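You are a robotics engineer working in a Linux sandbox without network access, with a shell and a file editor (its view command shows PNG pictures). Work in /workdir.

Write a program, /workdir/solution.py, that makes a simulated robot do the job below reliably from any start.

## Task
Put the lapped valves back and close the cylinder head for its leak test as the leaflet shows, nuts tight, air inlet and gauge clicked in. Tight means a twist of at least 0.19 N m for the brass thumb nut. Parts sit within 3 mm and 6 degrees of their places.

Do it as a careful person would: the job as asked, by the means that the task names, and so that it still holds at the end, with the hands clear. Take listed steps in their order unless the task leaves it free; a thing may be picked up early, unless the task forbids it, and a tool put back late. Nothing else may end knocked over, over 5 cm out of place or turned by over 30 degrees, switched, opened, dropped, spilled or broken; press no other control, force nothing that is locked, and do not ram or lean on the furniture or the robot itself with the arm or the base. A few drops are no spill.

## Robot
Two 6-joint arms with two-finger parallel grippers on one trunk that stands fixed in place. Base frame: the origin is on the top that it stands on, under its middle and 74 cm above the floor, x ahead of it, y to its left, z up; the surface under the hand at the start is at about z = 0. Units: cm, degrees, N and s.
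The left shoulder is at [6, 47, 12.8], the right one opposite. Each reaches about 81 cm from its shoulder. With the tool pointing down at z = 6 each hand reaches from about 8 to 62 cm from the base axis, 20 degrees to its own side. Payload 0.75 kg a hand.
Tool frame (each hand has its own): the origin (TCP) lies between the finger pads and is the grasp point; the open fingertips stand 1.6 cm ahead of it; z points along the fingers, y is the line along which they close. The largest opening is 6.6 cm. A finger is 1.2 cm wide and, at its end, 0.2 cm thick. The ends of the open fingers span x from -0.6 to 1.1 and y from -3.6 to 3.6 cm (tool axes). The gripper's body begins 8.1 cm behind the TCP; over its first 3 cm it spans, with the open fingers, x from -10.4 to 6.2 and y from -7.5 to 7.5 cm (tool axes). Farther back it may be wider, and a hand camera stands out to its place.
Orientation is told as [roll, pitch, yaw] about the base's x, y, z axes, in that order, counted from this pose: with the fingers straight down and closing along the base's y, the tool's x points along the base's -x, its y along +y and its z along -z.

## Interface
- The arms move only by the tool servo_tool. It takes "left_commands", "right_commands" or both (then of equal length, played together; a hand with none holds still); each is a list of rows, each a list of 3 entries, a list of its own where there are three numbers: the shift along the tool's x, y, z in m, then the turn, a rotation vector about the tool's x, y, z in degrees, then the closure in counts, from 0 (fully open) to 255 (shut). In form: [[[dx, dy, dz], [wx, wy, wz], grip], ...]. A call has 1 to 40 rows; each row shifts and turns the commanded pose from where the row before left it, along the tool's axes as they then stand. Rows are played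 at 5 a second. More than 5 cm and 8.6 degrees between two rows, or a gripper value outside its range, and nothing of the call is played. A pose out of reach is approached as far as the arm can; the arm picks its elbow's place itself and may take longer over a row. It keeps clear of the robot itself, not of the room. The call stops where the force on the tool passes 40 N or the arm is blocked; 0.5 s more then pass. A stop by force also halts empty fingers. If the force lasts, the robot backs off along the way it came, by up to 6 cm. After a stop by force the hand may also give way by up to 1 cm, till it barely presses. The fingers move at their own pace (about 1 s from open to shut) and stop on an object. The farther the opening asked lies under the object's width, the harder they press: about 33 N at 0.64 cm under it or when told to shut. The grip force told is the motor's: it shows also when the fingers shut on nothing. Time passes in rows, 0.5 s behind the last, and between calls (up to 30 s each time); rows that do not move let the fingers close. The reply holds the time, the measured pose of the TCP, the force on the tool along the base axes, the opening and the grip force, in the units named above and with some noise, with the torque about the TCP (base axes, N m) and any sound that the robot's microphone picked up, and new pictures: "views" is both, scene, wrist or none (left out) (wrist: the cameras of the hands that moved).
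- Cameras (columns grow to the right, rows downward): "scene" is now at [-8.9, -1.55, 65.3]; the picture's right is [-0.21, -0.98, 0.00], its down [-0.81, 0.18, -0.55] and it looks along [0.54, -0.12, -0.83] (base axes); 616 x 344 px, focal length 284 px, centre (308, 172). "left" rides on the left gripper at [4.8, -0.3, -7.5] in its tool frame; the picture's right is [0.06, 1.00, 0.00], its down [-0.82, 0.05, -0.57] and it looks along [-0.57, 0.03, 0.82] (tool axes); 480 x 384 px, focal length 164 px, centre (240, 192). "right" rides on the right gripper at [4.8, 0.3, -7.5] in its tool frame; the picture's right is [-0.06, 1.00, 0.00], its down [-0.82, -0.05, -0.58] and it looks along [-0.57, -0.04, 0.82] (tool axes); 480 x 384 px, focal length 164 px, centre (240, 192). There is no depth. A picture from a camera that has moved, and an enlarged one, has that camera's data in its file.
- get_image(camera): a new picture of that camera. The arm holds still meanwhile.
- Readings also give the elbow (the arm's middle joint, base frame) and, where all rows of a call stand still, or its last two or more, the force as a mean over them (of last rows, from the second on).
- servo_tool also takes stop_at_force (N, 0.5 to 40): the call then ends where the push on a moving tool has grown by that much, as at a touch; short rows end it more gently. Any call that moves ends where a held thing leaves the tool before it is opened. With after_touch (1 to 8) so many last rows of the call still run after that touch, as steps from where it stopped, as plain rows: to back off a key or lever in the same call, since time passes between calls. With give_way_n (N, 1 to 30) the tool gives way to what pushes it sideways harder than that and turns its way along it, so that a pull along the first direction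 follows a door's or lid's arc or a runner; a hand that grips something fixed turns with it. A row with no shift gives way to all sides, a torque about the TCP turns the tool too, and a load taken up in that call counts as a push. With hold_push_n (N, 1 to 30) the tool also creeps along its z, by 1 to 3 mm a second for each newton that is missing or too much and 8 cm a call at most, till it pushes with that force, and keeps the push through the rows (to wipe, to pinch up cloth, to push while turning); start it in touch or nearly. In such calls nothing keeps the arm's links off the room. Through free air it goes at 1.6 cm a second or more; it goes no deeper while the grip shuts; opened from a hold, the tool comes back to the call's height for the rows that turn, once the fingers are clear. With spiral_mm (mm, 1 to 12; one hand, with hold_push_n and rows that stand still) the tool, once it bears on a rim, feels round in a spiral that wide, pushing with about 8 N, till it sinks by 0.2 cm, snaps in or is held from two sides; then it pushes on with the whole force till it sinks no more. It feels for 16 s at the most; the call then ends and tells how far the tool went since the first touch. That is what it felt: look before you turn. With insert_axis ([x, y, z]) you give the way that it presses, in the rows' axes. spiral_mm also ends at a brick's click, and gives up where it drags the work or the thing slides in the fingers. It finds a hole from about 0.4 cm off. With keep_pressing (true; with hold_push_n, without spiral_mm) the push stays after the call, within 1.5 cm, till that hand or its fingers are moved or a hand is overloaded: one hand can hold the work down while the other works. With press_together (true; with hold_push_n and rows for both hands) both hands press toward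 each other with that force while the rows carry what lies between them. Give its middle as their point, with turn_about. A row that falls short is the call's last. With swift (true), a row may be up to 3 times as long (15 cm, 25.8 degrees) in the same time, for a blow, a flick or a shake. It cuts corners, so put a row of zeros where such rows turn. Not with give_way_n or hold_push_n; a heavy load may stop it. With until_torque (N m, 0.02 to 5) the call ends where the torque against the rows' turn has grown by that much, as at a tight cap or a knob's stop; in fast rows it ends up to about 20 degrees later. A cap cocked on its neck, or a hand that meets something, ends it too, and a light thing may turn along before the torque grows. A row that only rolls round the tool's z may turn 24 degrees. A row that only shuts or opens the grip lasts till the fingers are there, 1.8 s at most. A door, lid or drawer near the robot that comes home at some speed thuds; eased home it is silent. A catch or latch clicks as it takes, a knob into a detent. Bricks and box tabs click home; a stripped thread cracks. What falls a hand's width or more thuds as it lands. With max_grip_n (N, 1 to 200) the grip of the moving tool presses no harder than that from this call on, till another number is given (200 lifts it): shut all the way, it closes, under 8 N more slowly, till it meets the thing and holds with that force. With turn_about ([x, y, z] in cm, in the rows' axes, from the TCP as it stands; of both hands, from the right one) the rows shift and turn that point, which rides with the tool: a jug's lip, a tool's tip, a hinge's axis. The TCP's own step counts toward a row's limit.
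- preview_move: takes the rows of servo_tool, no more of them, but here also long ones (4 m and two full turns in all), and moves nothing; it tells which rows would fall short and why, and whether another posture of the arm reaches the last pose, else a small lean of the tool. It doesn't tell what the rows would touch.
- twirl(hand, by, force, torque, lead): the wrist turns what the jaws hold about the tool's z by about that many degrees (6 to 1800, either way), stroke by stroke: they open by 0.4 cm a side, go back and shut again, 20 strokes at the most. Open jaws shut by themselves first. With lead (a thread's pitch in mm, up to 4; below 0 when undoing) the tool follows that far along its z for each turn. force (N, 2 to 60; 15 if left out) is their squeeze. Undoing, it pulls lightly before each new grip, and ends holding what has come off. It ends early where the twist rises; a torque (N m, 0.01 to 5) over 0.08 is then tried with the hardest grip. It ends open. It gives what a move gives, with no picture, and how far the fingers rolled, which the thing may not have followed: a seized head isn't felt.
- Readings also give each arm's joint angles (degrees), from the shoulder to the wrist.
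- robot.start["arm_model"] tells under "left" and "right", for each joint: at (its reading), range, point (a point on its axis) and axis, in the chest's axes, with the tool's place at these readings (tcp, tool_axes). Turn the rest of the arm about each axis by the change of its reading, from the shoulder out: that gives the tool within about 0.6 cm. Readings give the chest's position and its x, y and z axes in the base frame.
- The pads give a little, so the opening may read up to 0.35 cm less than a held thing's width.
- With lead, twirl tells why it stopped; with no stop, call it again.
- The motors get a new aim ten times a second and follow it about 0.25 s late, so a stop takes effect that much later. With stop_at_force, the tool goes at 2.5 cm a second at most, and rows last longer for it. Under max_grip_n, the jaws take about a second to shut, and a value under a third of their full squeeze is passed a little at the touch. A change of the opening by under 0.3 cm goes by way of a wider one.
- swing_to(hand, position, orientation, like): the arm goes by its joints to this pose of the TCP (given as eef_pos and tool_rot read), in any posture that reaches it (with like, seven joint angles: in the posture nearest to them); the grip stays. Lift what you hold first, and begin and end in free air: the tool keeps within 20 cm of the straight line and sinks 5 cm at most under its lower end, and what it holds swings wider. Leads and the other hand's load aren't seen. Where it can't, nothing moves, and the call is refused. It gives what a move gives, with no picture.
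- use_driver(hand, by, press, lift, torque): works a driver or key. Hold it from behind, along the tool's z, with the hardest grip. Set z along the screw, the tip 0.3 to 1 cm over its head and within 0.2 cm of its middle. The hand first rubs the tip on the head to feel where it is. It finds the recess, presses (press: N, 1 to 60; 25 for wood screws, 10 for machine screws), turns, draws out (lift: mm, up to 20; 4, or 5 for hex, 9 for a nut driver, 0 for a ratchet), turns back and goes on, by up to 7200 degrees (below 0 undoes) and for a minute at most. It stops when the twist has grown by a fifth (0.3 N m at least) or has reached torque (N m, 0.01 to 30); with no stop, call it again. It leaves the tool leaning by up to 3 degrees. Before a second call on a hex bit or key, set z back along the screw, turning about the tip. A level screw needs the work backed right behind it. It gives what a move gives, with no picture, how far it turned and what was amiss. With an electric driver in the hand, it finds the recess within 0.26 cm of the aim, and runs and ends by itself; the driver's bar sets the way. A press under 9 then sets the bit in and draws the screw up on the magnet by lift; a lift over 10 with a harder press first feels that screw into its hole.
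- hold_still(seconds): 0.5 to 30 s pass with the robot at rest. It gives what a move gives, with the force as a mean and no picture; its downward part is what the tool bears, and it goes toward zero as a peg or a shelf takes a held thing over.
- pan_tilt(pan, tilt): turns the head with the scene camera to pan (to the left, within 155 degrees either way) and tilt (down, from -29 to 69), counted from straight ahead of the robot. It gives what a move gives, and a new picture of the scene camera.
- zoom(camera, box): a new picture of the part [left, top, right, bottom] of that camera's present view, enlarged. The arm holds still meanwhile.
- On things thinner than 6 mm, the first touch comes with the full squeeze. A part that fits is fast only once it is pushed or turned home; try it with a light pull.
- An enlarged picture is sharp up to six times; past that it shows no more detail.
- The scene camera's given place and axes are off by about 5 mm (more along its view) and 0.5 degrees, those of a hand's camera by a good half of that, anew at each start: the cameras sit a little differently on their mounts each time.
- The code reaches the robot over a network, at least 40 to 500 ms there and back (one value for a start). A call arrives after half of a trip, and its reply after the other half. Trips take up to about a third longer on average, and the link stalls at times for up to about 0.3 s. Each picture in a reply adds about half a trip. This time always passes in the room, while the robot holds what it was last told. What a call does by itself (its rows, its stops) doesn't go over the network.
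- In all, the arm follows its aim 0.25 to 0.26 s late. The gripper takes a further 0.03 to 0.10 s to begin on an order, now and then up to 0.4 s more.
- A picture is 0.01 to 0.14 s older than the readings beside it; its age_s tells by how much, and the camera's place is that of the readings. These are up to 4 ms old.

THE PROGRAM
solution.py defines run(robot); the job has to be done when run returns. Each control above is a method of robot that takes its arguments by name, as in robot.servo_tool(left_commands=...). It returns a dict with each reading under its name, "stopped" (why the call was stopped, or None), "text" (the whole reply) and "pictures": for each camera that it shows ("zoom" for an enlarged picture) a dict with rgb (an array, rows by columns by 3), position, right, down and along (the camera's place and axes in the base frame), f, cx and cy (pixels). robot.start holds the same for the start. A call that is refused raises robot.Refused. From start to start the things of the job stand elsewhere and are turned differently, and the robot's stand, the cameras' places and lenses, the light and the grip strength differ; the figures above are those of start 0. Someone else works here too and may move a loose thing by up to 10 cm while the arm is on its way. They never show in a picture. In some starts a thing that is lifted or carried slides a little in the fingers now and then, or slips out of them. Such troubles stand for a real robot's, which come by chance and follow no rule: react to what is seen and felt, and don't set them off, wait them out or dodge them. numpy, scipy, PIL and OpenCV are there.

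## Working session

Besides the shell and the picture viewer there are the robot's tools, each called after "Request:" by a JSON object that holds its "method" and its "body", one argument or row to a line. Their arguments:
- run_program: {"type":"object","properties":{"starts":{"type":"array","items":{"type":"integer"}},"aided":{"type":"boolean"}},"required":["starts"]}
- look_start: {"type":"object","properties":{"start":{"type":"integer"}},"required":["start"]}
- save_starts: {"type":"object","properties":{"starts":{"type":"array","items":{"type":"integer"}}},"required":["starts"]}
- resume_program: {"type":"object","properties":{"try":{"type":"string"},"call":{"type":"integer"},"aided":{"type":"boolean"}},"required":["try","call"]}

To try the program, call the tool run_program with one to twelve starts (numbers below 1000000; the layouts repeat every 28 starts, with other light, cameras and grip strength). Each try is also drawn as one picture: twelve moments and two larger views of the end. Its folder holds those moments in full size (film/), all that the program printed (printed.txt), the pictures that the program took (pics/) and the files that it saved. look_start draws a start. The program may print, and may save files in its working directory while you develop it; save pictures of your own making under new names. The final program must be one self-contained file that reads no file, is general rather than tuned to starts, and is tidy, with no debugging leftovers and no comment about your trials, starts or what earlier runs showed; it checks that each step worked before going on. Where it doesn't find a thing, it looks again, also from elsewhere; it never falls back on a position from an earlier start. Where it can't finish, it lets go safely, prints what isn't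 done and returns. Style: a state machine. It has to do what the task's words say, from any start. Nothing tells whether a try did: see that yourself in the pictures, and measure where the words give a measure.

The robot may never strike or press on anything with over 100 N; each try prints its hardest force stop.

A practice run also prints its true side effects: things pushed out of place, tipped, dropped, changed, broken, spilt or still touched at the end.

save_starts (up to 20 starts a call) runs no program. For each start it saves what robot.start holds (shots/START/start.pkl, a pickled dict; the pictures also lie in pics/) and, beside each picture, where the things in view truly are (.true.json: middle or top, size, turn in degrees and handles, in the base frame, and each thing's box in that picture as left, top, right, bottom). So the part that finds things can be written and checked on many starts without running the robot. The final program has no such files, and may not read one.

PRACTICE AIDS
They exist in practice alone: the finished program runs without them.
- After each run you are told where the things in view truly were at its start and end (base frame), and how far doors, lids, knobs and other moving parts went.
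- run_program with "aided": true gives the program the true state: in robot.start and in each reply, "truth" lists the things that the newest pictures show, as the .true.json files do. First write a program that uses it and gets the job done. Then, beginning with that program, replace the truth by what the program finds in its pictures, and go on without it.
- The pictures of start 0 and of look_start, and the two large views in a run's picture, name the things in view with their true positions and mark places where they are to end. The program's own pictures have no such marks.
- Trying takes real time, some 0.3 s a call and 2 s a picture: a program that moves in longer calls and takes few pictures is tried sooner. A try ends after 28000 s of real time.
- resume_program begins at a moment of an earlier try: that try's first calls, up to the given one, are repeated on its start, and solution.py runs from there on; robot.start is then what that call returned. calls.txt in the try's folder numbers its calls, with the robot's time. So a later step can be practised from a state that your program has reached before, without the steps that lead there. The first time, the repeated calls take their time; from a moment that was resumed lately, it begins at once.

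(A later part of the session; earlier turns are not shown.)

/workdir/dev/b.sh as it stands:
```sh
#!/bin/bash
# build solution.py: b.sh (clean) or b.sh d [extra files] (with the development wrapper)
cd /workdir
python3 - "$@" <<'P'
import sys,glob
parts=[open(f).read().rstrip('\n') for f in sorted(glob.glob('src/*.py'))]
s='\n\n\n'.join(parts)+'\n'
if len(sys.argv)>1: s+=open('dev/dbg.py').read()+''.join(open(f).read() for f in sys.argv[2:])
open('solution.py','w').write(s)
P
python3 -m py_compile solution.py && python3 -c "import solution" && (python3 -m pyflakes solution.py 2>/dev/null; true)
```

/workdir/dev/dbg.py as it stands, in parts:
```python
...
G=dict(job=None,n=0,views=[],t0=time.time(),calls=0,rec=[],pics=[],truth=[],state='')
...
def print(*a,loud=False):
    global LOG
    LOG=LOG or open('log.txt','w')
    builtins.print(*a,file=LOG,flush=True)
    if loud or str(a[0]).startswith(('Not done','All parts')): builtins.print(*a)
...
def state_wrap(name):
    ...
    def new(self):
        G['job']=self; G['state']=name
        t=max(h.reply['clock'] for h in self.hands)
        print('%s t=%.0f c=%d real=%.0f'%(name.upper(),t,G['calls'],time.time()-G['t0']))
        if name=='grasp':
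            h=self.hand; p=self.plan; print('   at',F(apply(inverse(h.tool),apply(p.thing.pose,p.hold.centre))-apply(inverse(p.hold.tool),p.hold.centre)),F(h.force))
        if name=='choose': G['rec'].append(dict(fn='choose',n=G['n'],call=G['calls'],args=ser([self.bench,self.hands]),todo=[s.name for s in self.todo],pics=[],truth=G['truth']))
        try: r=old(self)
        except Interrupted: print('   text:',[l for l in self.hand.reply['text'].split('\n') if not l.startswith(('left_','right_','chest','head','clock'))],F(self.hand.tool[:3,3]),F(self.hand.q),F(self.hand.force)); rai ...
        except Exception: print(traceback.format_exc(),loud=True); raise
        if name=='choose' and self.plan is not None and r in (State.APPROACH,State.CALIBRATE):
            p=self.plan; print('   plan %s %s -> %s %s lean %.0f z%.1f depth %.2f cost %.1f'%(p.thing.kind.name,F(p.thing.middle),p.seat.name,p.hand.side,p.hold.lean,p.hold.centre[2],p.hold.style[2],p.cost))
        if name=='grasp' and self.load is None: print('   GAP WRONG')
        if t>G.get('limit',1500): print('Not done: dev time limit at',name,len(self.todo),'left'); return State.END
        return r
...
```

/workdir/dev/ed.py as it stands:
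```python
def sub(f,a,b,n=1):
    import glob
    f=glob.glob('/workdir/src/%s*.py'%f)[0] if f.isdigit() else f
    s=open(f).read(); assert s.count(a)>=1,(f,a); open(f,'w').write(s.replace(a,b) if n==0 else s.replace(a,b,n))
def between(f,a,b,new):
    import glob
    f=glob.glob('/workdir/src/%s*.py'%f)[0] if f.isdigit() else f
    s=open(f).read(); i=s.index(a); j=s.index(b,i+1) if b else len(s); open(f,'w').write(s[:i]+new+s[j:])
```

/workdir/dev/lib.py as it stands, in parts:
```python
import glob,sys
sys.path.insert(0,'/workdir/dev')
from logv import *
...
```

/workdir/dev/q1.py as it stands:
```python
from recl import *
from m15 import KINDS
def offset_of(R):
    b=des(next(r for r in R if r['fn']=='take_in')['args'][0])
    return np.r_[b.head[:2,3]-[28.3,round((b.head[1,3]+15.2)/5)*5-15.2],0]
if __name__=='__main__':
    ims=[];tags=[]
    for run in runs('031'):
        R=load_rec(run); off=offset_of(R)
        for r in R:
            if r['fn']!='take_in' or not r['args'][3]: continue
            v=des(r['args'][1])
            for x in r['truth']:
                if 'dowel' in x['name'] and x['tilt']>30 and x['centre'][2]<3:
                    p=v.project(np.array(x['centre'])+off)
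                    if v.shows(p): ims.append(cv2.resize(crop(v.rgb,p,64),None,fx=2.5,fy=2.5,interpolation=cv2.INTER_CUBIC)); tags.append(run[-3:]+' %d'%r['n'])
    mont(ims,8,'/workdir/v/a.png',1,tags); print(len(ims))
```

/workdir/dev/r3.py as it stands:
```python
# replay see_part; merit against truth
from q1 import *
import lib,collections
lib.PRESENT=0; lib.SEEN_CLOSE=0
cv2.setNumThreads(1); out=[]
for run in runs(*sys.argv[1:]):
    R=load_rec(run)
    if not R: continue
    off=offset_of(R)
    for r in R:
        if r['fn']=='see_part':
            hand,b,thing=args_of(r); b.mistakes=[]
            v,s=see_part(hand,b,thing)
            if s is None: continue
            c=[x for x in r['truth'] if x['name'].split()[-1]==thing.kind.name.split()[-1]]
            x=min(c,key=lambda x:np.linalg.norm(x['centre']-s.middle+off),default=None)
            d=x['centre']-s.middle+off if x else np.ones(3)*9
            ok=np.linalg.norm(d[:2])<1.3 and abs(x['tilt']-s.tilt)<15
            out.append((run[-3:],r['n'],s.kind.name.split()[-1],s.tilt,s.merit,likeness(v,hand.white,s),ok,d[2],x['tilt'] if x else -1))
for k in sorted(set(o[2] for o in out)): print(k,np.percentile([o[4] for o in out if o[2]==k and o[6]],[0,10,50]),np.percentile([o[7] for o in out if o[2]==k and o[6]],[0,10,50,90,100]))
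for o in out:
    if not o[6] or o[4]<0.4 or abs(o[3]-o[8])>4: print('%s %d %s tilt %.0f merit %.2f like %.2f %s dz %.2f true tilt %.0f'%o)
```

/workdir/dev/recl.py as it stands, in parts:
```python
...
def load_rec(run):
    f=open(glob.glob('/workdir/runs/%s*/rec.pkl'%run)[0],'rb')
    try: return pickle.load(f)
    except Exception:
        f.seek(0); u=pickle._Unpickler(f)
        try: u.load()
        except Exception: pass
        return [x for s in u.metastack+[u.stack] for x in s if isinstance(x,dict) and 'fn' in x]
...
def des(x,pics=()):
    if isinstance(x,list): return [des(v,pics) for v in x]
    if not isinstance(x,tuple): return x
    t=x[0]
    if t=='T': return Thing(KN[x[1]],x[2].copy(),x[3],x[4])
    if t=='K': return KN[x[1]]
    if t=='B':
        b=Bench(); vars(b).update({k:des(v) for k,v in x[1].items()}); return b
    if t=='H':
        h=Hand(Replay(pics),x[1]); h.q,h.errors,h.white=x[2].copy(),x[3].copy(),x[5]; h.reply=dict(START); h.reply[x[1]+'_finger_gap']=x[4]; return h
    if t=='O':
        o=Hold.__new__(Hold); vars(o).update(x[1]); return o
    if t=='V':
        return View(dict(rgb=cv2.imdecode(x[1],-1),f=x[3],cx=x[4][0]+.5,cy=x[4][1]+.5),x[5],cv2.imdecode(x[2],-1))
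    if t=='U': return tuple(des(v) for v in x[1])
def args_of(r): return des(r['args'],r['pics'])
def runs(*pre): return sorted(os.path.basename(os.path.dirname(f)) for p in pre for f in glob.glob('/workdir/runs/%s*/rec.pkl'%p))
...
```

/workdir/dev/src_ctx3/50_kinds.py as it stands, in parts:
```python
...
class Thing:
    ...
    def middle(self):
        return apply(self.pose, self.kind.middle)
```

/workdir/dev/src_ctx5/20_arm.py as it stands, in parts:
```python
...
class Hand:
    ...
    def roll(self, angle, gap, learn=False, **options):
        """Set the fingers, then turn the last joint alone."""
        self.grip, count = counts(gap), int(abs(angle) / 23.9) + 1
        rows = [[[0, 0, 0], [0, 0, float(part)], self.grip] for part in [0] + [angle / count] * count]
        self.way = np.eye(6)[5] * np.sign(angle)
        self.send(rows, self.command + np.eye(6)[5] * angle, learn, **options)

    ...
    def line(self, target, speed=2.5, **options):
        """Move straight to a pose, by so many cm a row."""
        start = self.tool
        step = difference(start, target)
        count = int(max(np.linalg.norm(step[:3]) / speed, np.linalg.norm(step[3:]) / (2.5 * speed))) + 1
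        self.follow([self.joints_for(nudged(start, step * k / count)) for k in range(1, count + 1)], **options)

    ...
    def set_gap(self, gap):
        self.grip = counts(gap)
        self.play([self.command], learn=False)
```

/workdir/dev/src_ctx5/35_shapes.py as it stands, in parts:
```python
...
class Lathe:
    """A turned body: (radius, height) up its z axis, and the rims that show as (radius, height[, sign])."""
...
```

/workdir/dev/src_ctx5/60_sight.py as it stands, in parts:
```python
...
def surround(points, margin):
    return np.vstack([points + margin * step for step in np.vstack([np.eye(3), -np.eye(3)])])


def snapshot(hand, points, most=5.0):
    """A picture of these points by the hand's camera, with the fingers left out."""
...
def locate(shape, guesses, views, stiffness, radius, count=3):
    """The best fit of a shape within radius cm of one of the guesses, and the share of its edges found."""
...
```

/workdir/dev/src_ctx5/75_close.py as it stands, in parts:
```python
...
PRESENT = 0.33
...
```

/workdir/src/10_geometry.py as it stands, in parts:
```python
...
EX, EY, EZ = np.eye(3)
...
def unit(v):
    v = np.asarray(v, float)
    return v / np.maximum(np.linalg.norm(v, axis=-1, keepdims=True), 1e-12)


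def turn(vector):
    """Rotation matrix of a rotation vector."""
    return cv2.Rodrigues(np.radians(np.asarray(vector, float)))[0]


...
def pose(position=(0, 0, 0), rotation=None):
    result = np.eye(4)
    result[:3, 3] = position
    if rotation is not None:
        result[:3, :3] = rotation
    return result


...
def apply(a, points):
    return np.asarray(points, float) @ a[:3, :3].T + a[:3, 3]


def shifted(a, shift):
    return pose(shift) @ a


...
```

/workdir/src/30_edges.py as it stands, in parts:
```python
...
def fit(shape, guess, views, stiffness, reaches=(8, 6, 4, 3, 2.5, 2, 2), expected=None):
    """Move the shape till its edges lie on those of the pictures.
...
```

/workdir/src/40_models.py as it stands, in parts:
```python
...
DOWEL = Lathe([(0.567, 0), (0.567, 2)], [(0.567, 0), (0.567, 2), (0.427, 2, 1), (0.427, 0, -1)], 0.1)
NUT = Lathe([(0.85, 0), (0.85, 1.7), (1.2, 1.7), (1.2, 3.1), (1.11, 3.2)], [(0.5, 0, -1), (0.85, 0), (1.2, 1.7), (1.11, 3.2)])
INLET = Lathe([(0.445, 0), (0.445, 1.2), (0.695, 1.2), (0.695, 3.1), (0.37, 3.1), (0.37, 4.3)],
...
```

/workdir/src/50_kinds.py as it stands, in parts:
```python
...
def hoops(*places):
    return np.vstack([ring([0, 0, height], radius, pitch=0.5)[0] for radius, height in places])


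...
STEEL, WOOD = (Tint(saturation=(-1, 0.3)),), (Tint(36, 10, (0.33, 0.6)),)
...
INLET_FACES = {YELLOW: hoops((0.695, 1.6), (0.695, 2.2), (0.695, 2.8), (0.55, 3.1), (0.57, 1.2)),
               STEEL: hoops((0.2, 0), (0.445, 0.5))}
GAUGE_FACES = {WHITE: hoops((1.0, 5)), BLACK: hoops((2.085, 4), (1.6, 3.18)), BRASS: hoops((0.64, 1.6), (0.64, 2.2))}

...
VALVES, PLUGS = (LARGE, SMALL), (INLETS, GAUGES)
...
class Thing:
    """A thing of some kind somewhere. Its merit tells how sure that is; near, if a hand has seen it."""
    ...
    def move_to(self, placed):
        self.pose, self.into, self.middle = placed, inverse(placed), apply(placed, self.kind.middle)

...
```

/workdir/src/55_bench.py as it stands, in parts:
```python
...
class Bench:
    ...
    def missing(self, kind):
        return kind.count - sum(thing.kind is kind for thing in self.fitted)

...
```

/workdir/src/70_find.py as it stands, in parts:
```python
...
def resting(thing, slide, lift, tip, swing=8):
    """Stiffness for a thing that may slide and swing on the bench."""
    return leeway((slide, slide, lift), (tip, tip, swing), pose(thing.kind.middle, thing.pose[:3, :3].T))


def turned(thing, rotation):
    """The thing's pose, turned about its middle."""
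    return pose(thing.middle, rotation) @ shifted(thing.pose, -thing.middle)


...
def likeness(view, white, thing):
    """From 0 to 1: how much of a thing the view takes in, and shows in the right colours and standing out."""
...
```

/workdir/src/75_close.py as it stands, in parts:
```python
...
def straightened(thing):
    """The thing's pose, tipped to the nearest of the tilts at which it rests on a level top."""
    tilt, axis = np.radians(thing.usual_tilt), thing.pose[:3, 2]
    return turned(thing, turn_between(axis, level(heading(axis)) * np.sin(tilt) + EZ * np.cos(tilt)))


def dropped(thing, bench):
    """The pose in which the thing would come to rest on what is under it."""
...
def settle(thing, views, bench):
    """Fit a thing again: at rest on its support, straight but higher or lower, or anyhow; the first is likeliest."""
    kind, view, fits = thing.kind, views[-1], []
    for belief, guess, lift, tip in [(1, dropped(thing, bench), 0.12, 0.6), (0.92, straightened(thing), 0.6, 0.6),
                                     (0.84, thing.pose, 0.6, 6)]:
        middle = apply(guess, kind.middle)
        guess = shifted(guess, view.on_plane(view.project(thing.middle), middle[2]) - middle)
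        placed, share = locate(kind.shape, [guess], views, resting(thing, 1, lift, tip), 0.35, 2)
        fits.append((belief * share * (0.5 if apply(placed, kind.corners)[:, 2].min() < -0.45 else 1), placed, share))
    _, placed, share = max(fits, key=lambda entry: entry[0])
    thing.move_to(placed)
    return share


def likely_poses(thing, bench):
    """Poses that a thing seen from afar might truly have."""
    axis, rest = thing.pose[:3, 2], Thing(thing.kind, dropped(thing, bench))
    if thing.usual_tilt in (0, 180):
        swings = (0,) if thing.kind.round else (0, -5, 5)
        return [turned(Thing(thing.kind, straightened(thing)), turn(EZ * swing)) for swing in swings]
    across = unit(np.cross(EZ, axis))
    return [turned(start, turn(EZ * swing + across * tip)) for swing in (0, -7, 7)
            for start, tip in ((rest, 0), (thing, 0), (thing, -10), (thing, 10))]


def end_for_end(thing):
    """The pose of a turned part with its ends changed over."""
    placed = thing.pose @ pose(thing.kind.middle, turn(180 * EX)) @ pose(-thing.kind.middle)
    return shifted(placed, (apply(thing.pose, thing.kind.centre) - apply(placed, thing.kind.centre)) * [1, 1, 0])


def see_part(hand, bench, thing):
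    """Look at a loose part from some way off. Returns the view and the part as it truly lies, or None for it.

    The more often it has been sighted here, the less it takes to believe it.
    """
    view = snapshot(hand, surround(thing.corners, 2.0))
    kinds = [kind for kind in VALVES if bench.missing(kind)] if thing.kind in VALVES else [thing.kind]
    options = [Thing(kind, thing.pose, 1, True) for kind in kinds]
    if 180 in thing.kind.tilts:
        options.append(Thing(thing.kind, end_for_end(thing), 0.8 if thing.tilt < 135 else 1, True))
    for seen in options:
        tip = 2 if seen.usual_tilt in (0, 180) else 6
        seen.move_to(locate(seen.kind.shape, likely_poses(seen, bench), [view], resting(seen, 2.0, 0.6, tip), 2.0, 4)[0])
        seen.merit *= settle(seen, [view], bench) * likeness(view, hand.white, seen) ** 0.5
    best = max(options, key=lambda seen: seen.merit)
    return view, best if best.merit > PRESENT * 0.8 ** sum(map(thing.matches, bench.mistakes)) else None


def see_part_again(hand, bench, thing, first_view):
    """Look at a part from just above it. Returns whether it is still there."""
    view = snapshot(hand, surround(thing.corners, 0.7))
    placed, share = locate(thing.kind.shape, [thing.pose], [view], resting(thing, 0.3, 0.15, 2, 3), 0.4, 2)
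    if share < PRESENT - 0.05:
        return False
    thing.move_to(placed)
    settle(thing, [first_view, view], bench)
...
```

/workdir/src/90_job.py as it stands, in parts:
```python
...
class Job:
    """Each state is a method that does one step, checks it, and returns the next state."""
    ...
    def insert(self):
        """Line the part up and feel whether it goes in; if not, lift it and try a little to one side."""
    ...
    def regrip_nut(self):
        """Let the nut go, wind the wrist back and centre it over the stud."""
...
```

```bash
cd /workdir; cat > /tmp/e.py <<'E'
import sys; sys.path.insert(0,'/workdir/dev')
from ed import *
between('40','NUT = Lathe(','INLET = ','''NUT = Lathe([(0.85, 0), (0.85, 1.79), (1.11, 1.79), (1.2, 1.89), (1.2, 3.1), (1.11, 3.2)],
            [(0.52, 0, -1), (0.85, 0), (1.11, 1.79), (1.11, 3.2)])
''')
sub('75','''        fits.append((belief * share * (0.5 if apply(placed, kind.corners)[:, 2].min() < -0.45 else 1), placed, share))
    _, placed, share = max(fits, key=lambda entry: entry[0])
    thing.move_to(placed)
    return share
''','''        fits.append((belief * share * (0.5 if apply(placed, kind.corners)[:, 2].min() < -0.45 else 1), placed))
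    merit, placed = max(fits, key=lambda entry: entry[0])
    thing.move_to(placed)
    return merit
''')
sub('75','''the first is likeliest."""''','''the first is likeliest.

    Returns the merit of the fit.
    """''')
between('75','def likely_poses(','def end_for_end','')
between('75','    options = [Thing(kind, thing.pose, 1, True) for kind in kinds]','    best = max(options','''    options = [Thing(kind, thing.pose, 1, True) for kind in kinds]
    if 180 in thing.kind.tilts:
        options.append(Thing(thing.kind, end_for_end(thing), 0.8 if thing.tilt < 135 else 1, True))
    standing = thing.usual_tilt in (0, 180)
    if standing:
        turns = [EZ * swing for swing in ((0,) if thing.kind.round else (0, -5, 5))]
    else:
        turns = [EZ * swing + unit(np.cross(EZ, thing.pose[:3, 2])) * tip for swing in (0, -7, 7) for tip in (0, -10, 10)]
    starts = [(seen, straightened(seen) if standing else seen.pose, turns, 0.6, 2 if standing else 6) for seen in options]
    starts += [(seen, dropped(seen, bench), turns[::3], 0.15, 1) for seen in options if not standing]
    options = []
    for option, placed, turns, lift, tip in starts:
        seen = Thing(option.kind, placed, near=True)
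        guesses = [turned(seen, turn(vector)) for vector in turns]
        seen.move_to(locate(seen.kind.shape, guesses, [view], resting(seen, 2.0, lift, tip), 2.0, 4)[0])
        seen.merit = option.merit * settle(seen, [view], bench) * likeness(view, hand.white, seen) ** 0.5
        options.append(seen)
''')
E
python3 /tmp/e.py; cat > /tmp/e.py <<'E'
import sys; sys.path.insert(0,'/workdir/dev')
from ed import *
between('75','def see_part(','def see_part_again(','''def close_fits(thing, view, bench):
    """Fits of a thing seen from afar to a close view, from the poses that it might truly have."""
    kind, across = thing.kind, unit(np.cross(EZ, thing.pose[:3, 2]))
    if thing.usual_tilt in (0, 180):
        starts = [(straightened(thing), [EZ * swing for swing in ((0,) if kind.round else (0, -5, 5))], 0.6, 2)]
    else:
        starts = [(dropped(thing, bench), [EZ * swing for swing in (0, -7, 7)], 0.15, 1),
                  (thing.pose, [EZ * swing + across * tip for swing in (0, -7, 7) for tip in (0, -10, 10)], 0.6, 6)]
    for placed, turns, lift, tip in starts:
        seen = Thing(kind, placed, near=True)
        guesses = [turned(seen, turn(vector)) for vector in turns]
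        seen.move_to(locate(kind.shape, guesses, [view], resting(seen, 2.0, lift, tip), 2.0, 4)[0])
        seen.merit = thing.merit * settle(seen, [view], bench)
        yield seen


def see_part(hand, bench, thing):
    """Look at a loose part from some way off. Returns the view and the part as it truly lies, or None for it.

    The more often it has been sighted here, the less it takes to believe it.
    """
    view = snapshot(hand, surround(thing.corners, 2.0))
    kinds = [kind for kind in VALVES if bench.missing(kind)] if thing.kind in VALVES else [thing.kind]
    options = [Thing(kind, thing.pose) for kind in kinds]
    if 180 in thing.kind.tilts:
        options.append(Thing(thing.kind, end_for_end(thing), 0.8 if thing.tilt < 135 else 1))
    fits = [seen for option in options for seen in close_fits(option, view, bench)]
    for seen in fits:
        seen.merit *= likeness(view, hand.white, seen) ** 0.5
    best = max(fits, key=lambda seen: seen.merit)
    return view, best if best.merit > PRESENT * 0.8 ** sum(map(thing.matches, bench.mistakes)) else None


''')
E
python3 /tmp/e.py; cd dev; time python3 r3.py 030 031
cat > r5.py <<'E'
# replay see_part + see_part_again chains; error against truth
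from q1 import *
cv2.setNumThreads(1); out=[]
for run in runs(*sys.argv[1:]):
    R=load_rec(run)
    if not R: continue
    off=offset_of(R); s=None
    for r in R:
        if r['fn']=='see_part': v,s=see_part(*args_of(r))
        if r['fn']=='see_part_again' and s is not None:
            hand,b,thing,v1=args_of(r); ok=see_part_again(hand,b,s,v)
            c=[x for x in r['truth'] if x['name'].split()[-1]==s.kind.name.split()[-1]]
            x=min(c,key=lambda x:np.linalg.norm(x['centre']-s.middle+off),default=None)
            if x: out.append((run[-3:],r['n'],s.kind.name.split()[-1],ok,s.tilt,x['tilt'],x['centre'][2]-s.middle[2],np.linalg.norm(s.middle-thing.middle),np.linalg.norm((x['centre']-s.middle+off)[:2])))
for k in sorted(set(o[2] for o in out)): print(k,np.percentile([o[6] for o in out if o[2]==k and o[3]],[0,10,50,90,100]))
for o in out:
    if not o[3] or abs(o[4]-o[5])>3 or o[7]>0.25: print('%s %d %s %s tilt %.0f true %.0f dz %.2f vs old %.2f dxy %.1f'%o)
E
python3 r5.py 030 031
```

```text
dowel [0.47 0.52 0.62] [-0.61 -0.4  -0.02  0.07  0.19]
gauge [0.38 0.57 0.68] [-0.22 -0.14  0.01  0.08  0.19]
inlet [0.65 0.66 0.71] [0.08 0.1  0.13 0.24 0.38]
nut [0.55 0.63 0.7 ] [-0.11 -0.04  0.09  0.19  0.45]
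plate [0.85 0.86 0.89] [-0.11 -0.05  0.14  0.22  0.24]
seal [0.82 0.83 0.86] [0.05 0.06 0.07 0.1  0.11]
valve [0.44 0.51 0.6 ] [-0.36 -0.09 -0.04  0.07  0.18]
t88 100 gauge tilt 90 merit 0.38 like 1.00 True dz 0.03 true tilt 90
t88 110 gauge tilt 90 merit 0.06 like 0.26 False dz -0.45 true tilt 90
t88 117 gauge tilt 87 merit 0.09 like 0.14 False dz 0.21 true tilt 90
t88 131 gauge tilt 90 merit 0.08 like 0.22 False dz 0.03 true tilt 90
t88 138 gauge tilt 76 merit 0.07 like 0.21 False dz -0.08 true tilt 90
t89 99 gauge tilt 177 merit 0.08 like 0.66 False dz -0.50 true tilt 90
t89 133 gauge tilt 90 merit 0.10 like 0.30 False dz 11.82 true tilt 0
t89 140 gauge tilt 81 merit 0.08 like 0.55 False dz 12.68 true tilt 0
t91 3 valve tilt 82 merit 0.19 like 1.00 False dz -0.20 true tilt 83
t92 36 plate tilt 0 merit 0.31 like 0.85 False dz 0.01 true tilt 0
125 13 inlet tilt 0 merit 0.17 like 0.90 False dz -1.81 true tilt 90
real	0m31.533s
user	0m31.487s
sys	0m0.236s
Traceback (most recent call last):
  File "/workdir/dev/r5.py", line 9, in <module>
    if r['fn']=='see_part': v,s=see_part(*args_of(r))
                                ~~~~~~~~^^^^^^^^^^^^^
  File "/workdir/src/75_close.py", line 80, in see_part
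    return view, best if best.merit > PRESENT * 0.8 ** sum(map(thing.matches, bench.mistakes)) else None
                                                       ~~~^^^^^^^^^^^^^^^^^^^^^^^^^^^^^^^^^^^^
  File "/workdir/src/50_kinds.py", line 127, in matches
    return (self.kind is other.kind and np.linalg.norm(self.middle - other.middle) < 1.5
                         ^^^^^^^^^^
AttributeError: 'tuple' object has no attribute 'kind'
```

```bash
cd /workdir/dev; python3 - <<'E'
from ed import *
sub('recl.py',"for k,v in x[1].items()}); return b","for k,v in x[1].items()}); b.mistakes=[m for m in b.mistakes if isinstance(m,Thing)]; return b")
E
python3 r5.py 030 031; cat n1.py n2.py
```

```text
dowel [-0.39 -0.12  0.02  0.13  0.39]
gauge [-0.11 -0.1  -0.01  0.14  0.19]
inlet [0.02 0.03 0.09 0.22 0.26]
nut [-0.2  -0.04  0.09  0.21  0.41]
plate [-0.11 -0.05  0.13  0.22  0.23]
seal [0.05 0.05 0.07 0.11 0.11]
valve [-0.29 -0.16 -0.01  0.16  0.19]
t87 71 nut False tilt 0 true 113 dz 0.19 vs old 0.00 dxy 8.4
t88 15 valve True tilt 83 true 83 dz 0.19 vs old 0.43 dxy 0.1
t88 25 dowel True tilt 0 true 0 dz 0.39 vs old 0.33 dxy 0.2
t88 83 nut True tilt 90 true 90 dz 0.41 vs old 0.39 dxy 0.2
t89 19 dowel True tilt 0 true 0 dz -0.13 vs old 0.36 dxy 0.4
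t89 28 dowel True tilt 0 true 0 dz -0.05 vs old 0.52 dxy 0.4
t90 89 nut False tilt 0 true 0 dz 0.19 vs old 0.06 dxy 6.1
t92 4 valve True tilt 83 true 83 dz -0.01 vs old 0.65 dxy 0.1
t92 22 dowel False tilt 0 true 0 dz -0.04 vs old 0.03 dxy 8.3
132 7 dowel True tilt 1 true 0 dz -0.01 vs old 0.63 dxy 0.1
# offline survey on saved tiles
from lib import *
from m15 import KINDS
from multiprocessing import Pool
def tiles_of(s): return pickle.load(open(sorted(glob.glob('/workdir/runs/02[567]_start%d/tiles.pkl'%s))[-1],'rb'))
def alltruth(s):
    d={}
    for x in tiles_of(s)[2]+truth(s%28):
        if not any(y['name']==x['name'] and np.linalg.norm(np.subtract(x['centre'],y['centre']))<0.5 for y in d.values()): d[x['name'],tuple(x['centre'])]=x
    return list(d.values())
class Fake:
    def __init__(s,k): s.lens,s.out,_=tiles_of(k); s.i=0
    def pan_tilt(s,**k): return {'pictures':{'scene':s.lens}}
    def zoom(s,**k): s.i+=1; return {'pictures':{'zoom':s.out[(s.i-1)%len(s.out)]}}
def work(s):
    cv2.setNumThreads(1)
    b=Bench(); t0=time.time(); ok=survey_scene(Fake(s),b,0,0); dt=time.time()-t0; H=b.head
    off=np.r_[H[:2,3]-[28.3,round((H[1,3]+15.2)/5)*5-15.2],0]
    out='%d %.0fs head y %.0f leaf %.1f boards %d'%(s,dt,H[1,3],b.leaflets[1].min(),len(b.boards))
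    f=[t for k in PARTS for t in b.candidates(k)]
    for x in alltruth(s):
        if KINDS.get(x['name']) not in PARTS: continue
        d=[np.linalg.norm((t.middle-off-x['centre'])[:2]) for t in f]+[9]; k=int(np.argmin(d))
        if d[k]<1.8:
            t=f.pop(k)
            if t.kind is not KINDS[x['name']] or abs(t.tilt-x['tilt'])>15 or t.merit<0.45 or abs(t.middle[2]-x['centre'][2])>0.6: out+='\n   ODD %s %s tilt %d as %s tilt %d z %.1f %.2f'%(x['name'],x['centre'],x['tilt'],t.kind.name,t.tilt,t.middle[2],t.merit)
        else: out+=' | MISS %s %s %.1f'%(x['name'].split()[-1],x['centre'][:2],b.doubt.ravel()[np.argmin(np.linalg.norm(b.spots.reshape(-1,3)-x['centre'],axis=1))])
    for t in f:
        if t.merit>0.42: out+='\n   FALSE %s %s tilt %d %.2f'%(t.kind.name,t.middle-off,t.tilt,t.merit)
    out+=" g:"+" ".join("%.2f"%t.merit for t in b.loose if t.kind is GAUGES)
    pickle.dump((H,b.leaflets,[(t.kind.name,t.pose,t.merit) for t in b.boards+b.loose],b.doubt),open('/tmp/bench%d.pkl'%s,'wb'))
    return out
if __name__=='__main__':
    for o in Pool(2).imap(work,[int(a) for a in sys.argv[1:]] or range(28,56)): print(o,flush=True)
# offline planner on all layouts
from n1 import *
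NAMES={k.name:k for k in PARTS+BOARDS}
def from_truth(x,off):
    k=KINDS[x['name']]; c=np.array(x['centre'])+off; R=turn(EZ*(x['yaw']+90))
    if k.round:
        R=np.eye(3)
        if x['tilt']>5: R=turn(EZ*(x['yaw']-90))@turn(EY*x['tilt'])
    return Thing(k,pose(c-R@k.middle,R))
def true_bench(s):
    H,leaf,things,doubt=pickle.load(open('/tmp/bench%d.pkl'%s,'rb'))
    b=Bench(); b.head=H; b.leaflets=leaf; f=[Thing(NAMES[n],p,m) for n,p,m in things]
    b.boards=[t for t in f if t.kind in BOARDS]; f=[t for t in f if t.kind in PARTS]
    off=np.r_[H[:2,3]-[28.3,round((H[1,3]+15.2)/5)*5-15.2],0]
    for x in alltruth(s):
        if KINDS.get(x['name']) not in PARTS: continue
        t=from_truth(x,off)
        if x['tilt']>5 and x['tilt']<170:
            m=[u for u in f if np.linalg.norm(u.middle-t.middle)<1.5 and abs(u.tilt-t.tilt)<15]
            if m:
                R=turn(EZ*heading(m[0].pose[:3,2]))@turn(EY*x['tilt']); t=Thing(t.kind,pose(t.middle-R@t.kind.middle,R))
        b.loose.append(t)
    return b
class R0: start=pickle.load(open('/workdir/shots/0/start.pkl','rb'))
def work(s):
    cv2.setNumThreads(1)
    b=true_bench(s); hands=[Hand(R0,'right'),Hand(R0,'left')]; out='%d(y%.0f):'%(s,b.head[1,3]); T=time.time()
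    for h in hands: h.errors[16:18]=b.head[:2,3]-[28.3,round((b.head[1,3]+15.2)/5)*5-15.2]
    for seat in SEATS:
        if not b.candidates(seat.kind): out+=' none:'+seat.name; b.fitted.append(Thing(seat.kind,seat.pose)); continue
        for k in range(4):
            t0=time.time(); p=cheapest(plan_for(hands,t,seat,b) for t in b.candidates(seat.kind)); dt=time.time()-t0
            if p is None:
                t=b.candidates(seat.kind)[0]; out+='\n   FAIL %s %s tilt %.0f %.0fs\n'%(seat.name,t.middle,t.tilt,dt); b.loose.remove(t); break
            odd=p.seat is not seat or p.cost>6 or p.hand.side=='left' or dt>8
            if odd: out+='\n   %s %s tilt %.0f -> %s %s lean %.0f cost %.1f %.0fs'%(seat.name,p.thing.middle,p.thing.tilt,p.seat.name,p.hand.side,p.hold.lean,p.cost,dt)
            b.loose.remove(p.thing)
            if p.seat is seat: break
            b.loose.append(Thing(seat.kind,b.head@p.seat.pose))
        b.fitted.append(Thing(seat.kind,seat.pose))
    return out+' [%.0fs]'%(time.time()-T)
if __name__=='__main__':
    for o in Pool(2).imap(work,[int(a) for a in sys.argv[1:]] or range(28,56)): print(o,flush=True)
```

```bash
cd /workdir/dev; sed -i 's/\[:, 2\].min() < -0.45 else 1/[:, 2].min() < -0.25 else 1/' ../src/75_close.py; sed -i 's/; out+=" g:".*//; /out+=" g:"/d' n1.py; time python3 n1.py 2>&1 | cut -c1-200
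```

```text
28 13s head y -15 leaf 54.6 boards 4
   ODD hollow dowel [31.6, -24.6, 1.0] tilt 0 as dowel tilt 0 z 1.0 0.37 | MISS nut [39.7, -21.3] 1.0 | MISS inlet [37.0, -26.7] 0.9
29 13s head y -15 leaf 54.6 boards 4
   ODD large lapped valve [10.5, 9.8, 1.2] tilt 88 as small valve tilt 86 z 1.5 0.63
   ODD small lapped valve [44.7, 2.7, 0.6] tilt 83 as large valve tilt 82 z 0.7 0.53
30 14s head y -20 leaf 54.6 boards 4 | MISS inlet [21.5, -39.9] 0.3
31 14s head y -35 leaf 54.6 boards 3 | MISS nut [38.9, -28.6] 1.0
   ODD yellow air inlet [51.2, -47.4, 2.2] tilt 0 as air inlet tilt 0 z 2.2 0.32
   FALSE thumb nut [22.   -7.48  1.2 ] tilt 88 0.43
32 16s head y -26 leaf 53.1 boards 4
   ODD hollow dowel [44.5, 3.9, 1.0] tilt 0 as dowel tilt 0 z 1.0 0.43
   ODD brass thumb nut [27.2, -35.7, 1.6] tilt 0 as thumb nut tilt 0 z 1.6 0.41 | MISS inlet [47.5, -24.6] 0.3
33 14s head y -16 leaf 54.2 boards 4 | MISS gauge [38.3, -17.7] 1.6
34 16s head y -15 leaf 53.1 boards 4
   ODD yellow air inlet [52.7, -41.3, 2.2] tilt 0 as air inlet tilt 0 z 2.1 0.37
35 15s head y -16 leaf 52.2 boards 4
   ODD large lapped valve [31.0, 8.3, 0.7] tilt 82 as large valve tilt 82 z 0.8 0.43 | MISS inlet [41.7, -14.7] 1.0
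36 15s head y -10 leaf 53.4 boards 3
   ODD large lapped valve [23.9, 21.4, 0.7] tilt 82 as small valve tilt 81 z 0.8 0.47
   ODD small lapped valve [15.5, -8.3, 0.6] tilt 83 as large valve tilt 80 z 0.8 0.54 | MISS nut [42.0, -13.6] 1.0 | MISS nut [38.9, -7.4] 1.0 | MISS inlet [38.7, -14.4] 1.0
37 15s head y -16 leaf 53.5 boards 4
38 14s head y -14 leaf 53.0 boards 4 | MISS dowel [40.9, -21.9] 1.0 | MISS inlet [20.6, -36.9] 0.3 | MISS gauge [36.7, -13.2] 1.0
39 14s head y -15 leaf 54.2 boards 4 | MISS dowel [40.6, -7.3] 1.6
40 14s head y -10 leaf 52.8 boards 3 | MISS valve [42.2, -11.9] 0.3 | MISS dowel [37.7, -12.8] 1.0
41 14s head y -10 leaf 54.6 boards 3 | MISS valve [34.7, 1.4] 0.9
   ODD small lapped valve [7.1, 6.9, 0.6] tilt 83 as large valve tilt 80 z 0.8 0.45 | MISS dowel [38.6, -5.7] 1.0 | MISS inlet [40.0, -12.9] 1.0
42 17s head y -16 leaf 54.0 boards 4
   ODD large lapped valve [31.7, 15.7, 0.7] tilt 82 as large valve tilt 83 z 0.8 0.44 | MISS inlet [17.9, -10.3] 0.3
43 16s head y -20 leaf 54.6 boards 4 | MISS valve [35.9, -12.0] 1.0
   ODD yellow air inlet [41.3, -7.0, 2.2] tilt 0 as air inlet tilt 0 z 2.1 0.37
44 16s head y -25 leaf 54.2 boards 4 | MISS nut [38.0, -34.6] 1.0
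   ODD yellow air inlet [14.7, -30.6, 2.2] tilt 0 as air inlet tilt 0 z 2.1 0.32
45 16s head y -20 leaf 51.8 boards 4
   ODD hollow dowel [31.2, 4.6, 1.0] tilt 0 as dowel tilt 0 z 1.0 0.43
46 17s head y -15 leaf 49.7 boards 4 | MISS nut [37.0, -11.9] 1.0
47 17s head y -15 leaf 53.3 boards 4 | MISS inlet [40.8, -0.9] 0.3
48 15s head y -16 leaf 52.5 boards 4
   ODD brass thumb nut [34.2, -24.5, 1.6] tilt 0 as thumb nut tilt 0 z 1.6 0.41 | MISS inlet [40.1, -9.4] 0.3
49 15s head y -15 leaf 47.5 boards 4 | MISS inlet [18.7, -31.9] 0.3
50 16s head y -15 leaf 53.8 boards 4 | MISS valve [28.4, -23.3] 1.0 | MISS inlet [37.7, -19.1] 1.0
51 15s head y -15 leaf 54.2 boards 4 | MISS inlet [11.3, -32.9] 0.3 | MISS gauge [36.5, -11.9] 1.0
52 15s head y -16 leaf 54.6 boards 4 | MISS inlet [19.4, -19.0] 0.3
53 15s head y -15 leaf 54.6 boards 4 | MISS nut [39.9, -14.8] 1.0 | MISS inlet [6.4, -34.3] 0.3 | MISS gauge [37.2, -7.0] 1.0
54 14s head y -16 leaf 54.6 boards 4
   ODD hollow dowel [50.8, 15.2, 1.0] tilt 0 as dowel tilt 0 z 1.0 0.32 | MISS nut [42.8, -13.9] 0.3 | MISS inlet [51.1, -28.9] 0.3
55 14s head y -15 leaf 54.0 boards 4
   ODD large lapped valve [42.3, -6.4, 0.7] tilt 82 as large valve tilt 80 z 0.7 0.37 | MISS inlet [40.9, -38.2] 0.3
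real	3m29.541s
user	6m47.542s
sys	0m2.437s
```

```bash
cd /workdir/dev; python3 - <<'E'
from ed import *
sub('50',''',
               STEEL: hoops((0.2, 0), (0.445, 0.5))}''','}')
E
python3 r3.py 030 031 | grep inlet; time python3 n1.py 2>&1 | grep -v "ODD.*valve" | sed 's/ leaf.*boards .//' | cut -c1-160
```

```text
inlet [0.64 0.65 0.71] [0.08 0.1  0.13 0.14 0.15]
125 13 inlet tilt 180 merit 0.26 like 1.00 False dz -1.45 true tilt 90
28 15s head y -15
   ODD hollow dowel [31.6, -24.6, 1.0] tilt 0 as dowel tilt 0 z 1.0 0.37 | MISS nut [39.7, -21.3] 1.0
29 16s head y -15
30 14s head y -20
31 14s head y -35 | MISS nut [38.9, -28.6] 1.0
   FALSE thumb nut [22.   -7.48  1.2 ] tilt 88 0.43
32 14s head y -26
   ODD hollow dowel [44.5, 3.9, 1.0] tilt 0 as dowel tilt 0 z 1.0 0.43
   ODD brass thumb nut [27.2, -35.7, 1.6] tilt 0 as thumb nut tilt 0 z 1.6 0.41
33 14s head y -16 | MISS gauge [38.3, -17.7] 1.6
34 16s head y -15
35 16s head y -16
36 16s head y -10
37 16s head y -16
38 14s head y -14 | MISS dowel [40.9, -21.9] 1.0 | MISS gauge [36.7, -13.2] 1.0
39 14s head y -15 | MISS dowel [40.6, -7.3] 1.6
40 13s head y -10 | MISS valve [42.2, -11.9] 0.3 | MISS dowel [37.7, -12.8] 1.0
41 13s head y -10 | MISS valve [34.7, 1.4] 0.9
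42 13s head y -16
43 12s head y -20 | MISS valve [35.9, -12.0] 1.0
44 13s head y -25 | MISS nut [38.0, -34.6] 1.0
45 13s head y -20
   ODD hollow dowel [31.2, 4.6, 1.0] tilt 0 as dowel tilt 0 z 1.0 0.43
46 14s head y -15 | MISS nut [37.0, -11.9] 1.0
47 15s head y -15
48 17s head y -16
   ODD brass thumb nut [34.2, -24.5, 1.6] tilt 0 as thumb nut tilt 0 z 1.6 0.41 | MISS inlet [40.1, -9.4] 0.3
49 17s head y -15
50 14s head y -15 | MISS valve [28.4, -23.3] 1.0 | MISS inlet [37.7, -19.1] 1.0
51 15s head y -15 | MISS gauge [36.5, -11.9] 1.0
52 14s head y -16
53 14s head y -15 | MISS nut [39.9, -14.8] 1.0 | MISS gauge [37.2, -7.0] 1.0
54 14s head y -16
   ODD hollow dowel [50.8, 15.2, 1.0] tilt 0 as dowel tilt 0 z 1.0 0.32 | MISS nut [42.8, -13.9] 0.3
55 14s head y -15
real	3m22.752s
user	6m32.124s
sys	0m2.855s
```

```bash
cd /workdir; cat > dev/e32.py <<'E'

_choose=Job.choose; _tighten=Job.tighten; G['targets']={}
def tighten(self):
    G['targets'][self.plan.seat.name]=self.target.copy(); return _tighten(self)
def choose(self):
    if not self.todo and not G.get('re') and self.hand is self.hands[0] and self.robot.start['pictures']['scene']['f']*1000%2<1.2:
        pass
    if self.todo and self.todo[0].name=='air inlet' and not G.get('re') and self.hand is self.hands[0]:
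        G['re']=1; hand=self.hand; G['state']='recheck'; print('RECHECK')
        self.target=G['targets']['thumb nut 1']; hand.line(shifted(hand.tool,EZ*1.0)); self.regrip_nut()
        for _ in range(6): hand.roll(3.5,0)
        hand.set_gap(3.1); hand.line(shifted(hand.tool,EZ*4))
    return _choose(self)
Job.choose=choose; Job.tighten=tighten
E
python3 - <<'E'
import sys; sys.path.insert(0,'/workdir/dev')
from ed import *
sub('/workdir/dev/dbg.py',"if t>G.get('limit',1500):","if t>G.get('limit',1700) or time.time()-G['t0']>2400:")
sub('/workdir/dev/dbg.py',"        except Exception: print(traceback","        except self.robot.Refused as e: print('   REFUSED',e); raise\n        except Exception: print(traceback")
E
dev/b.sh d dev/e32.py
```

```text
(no output)
```

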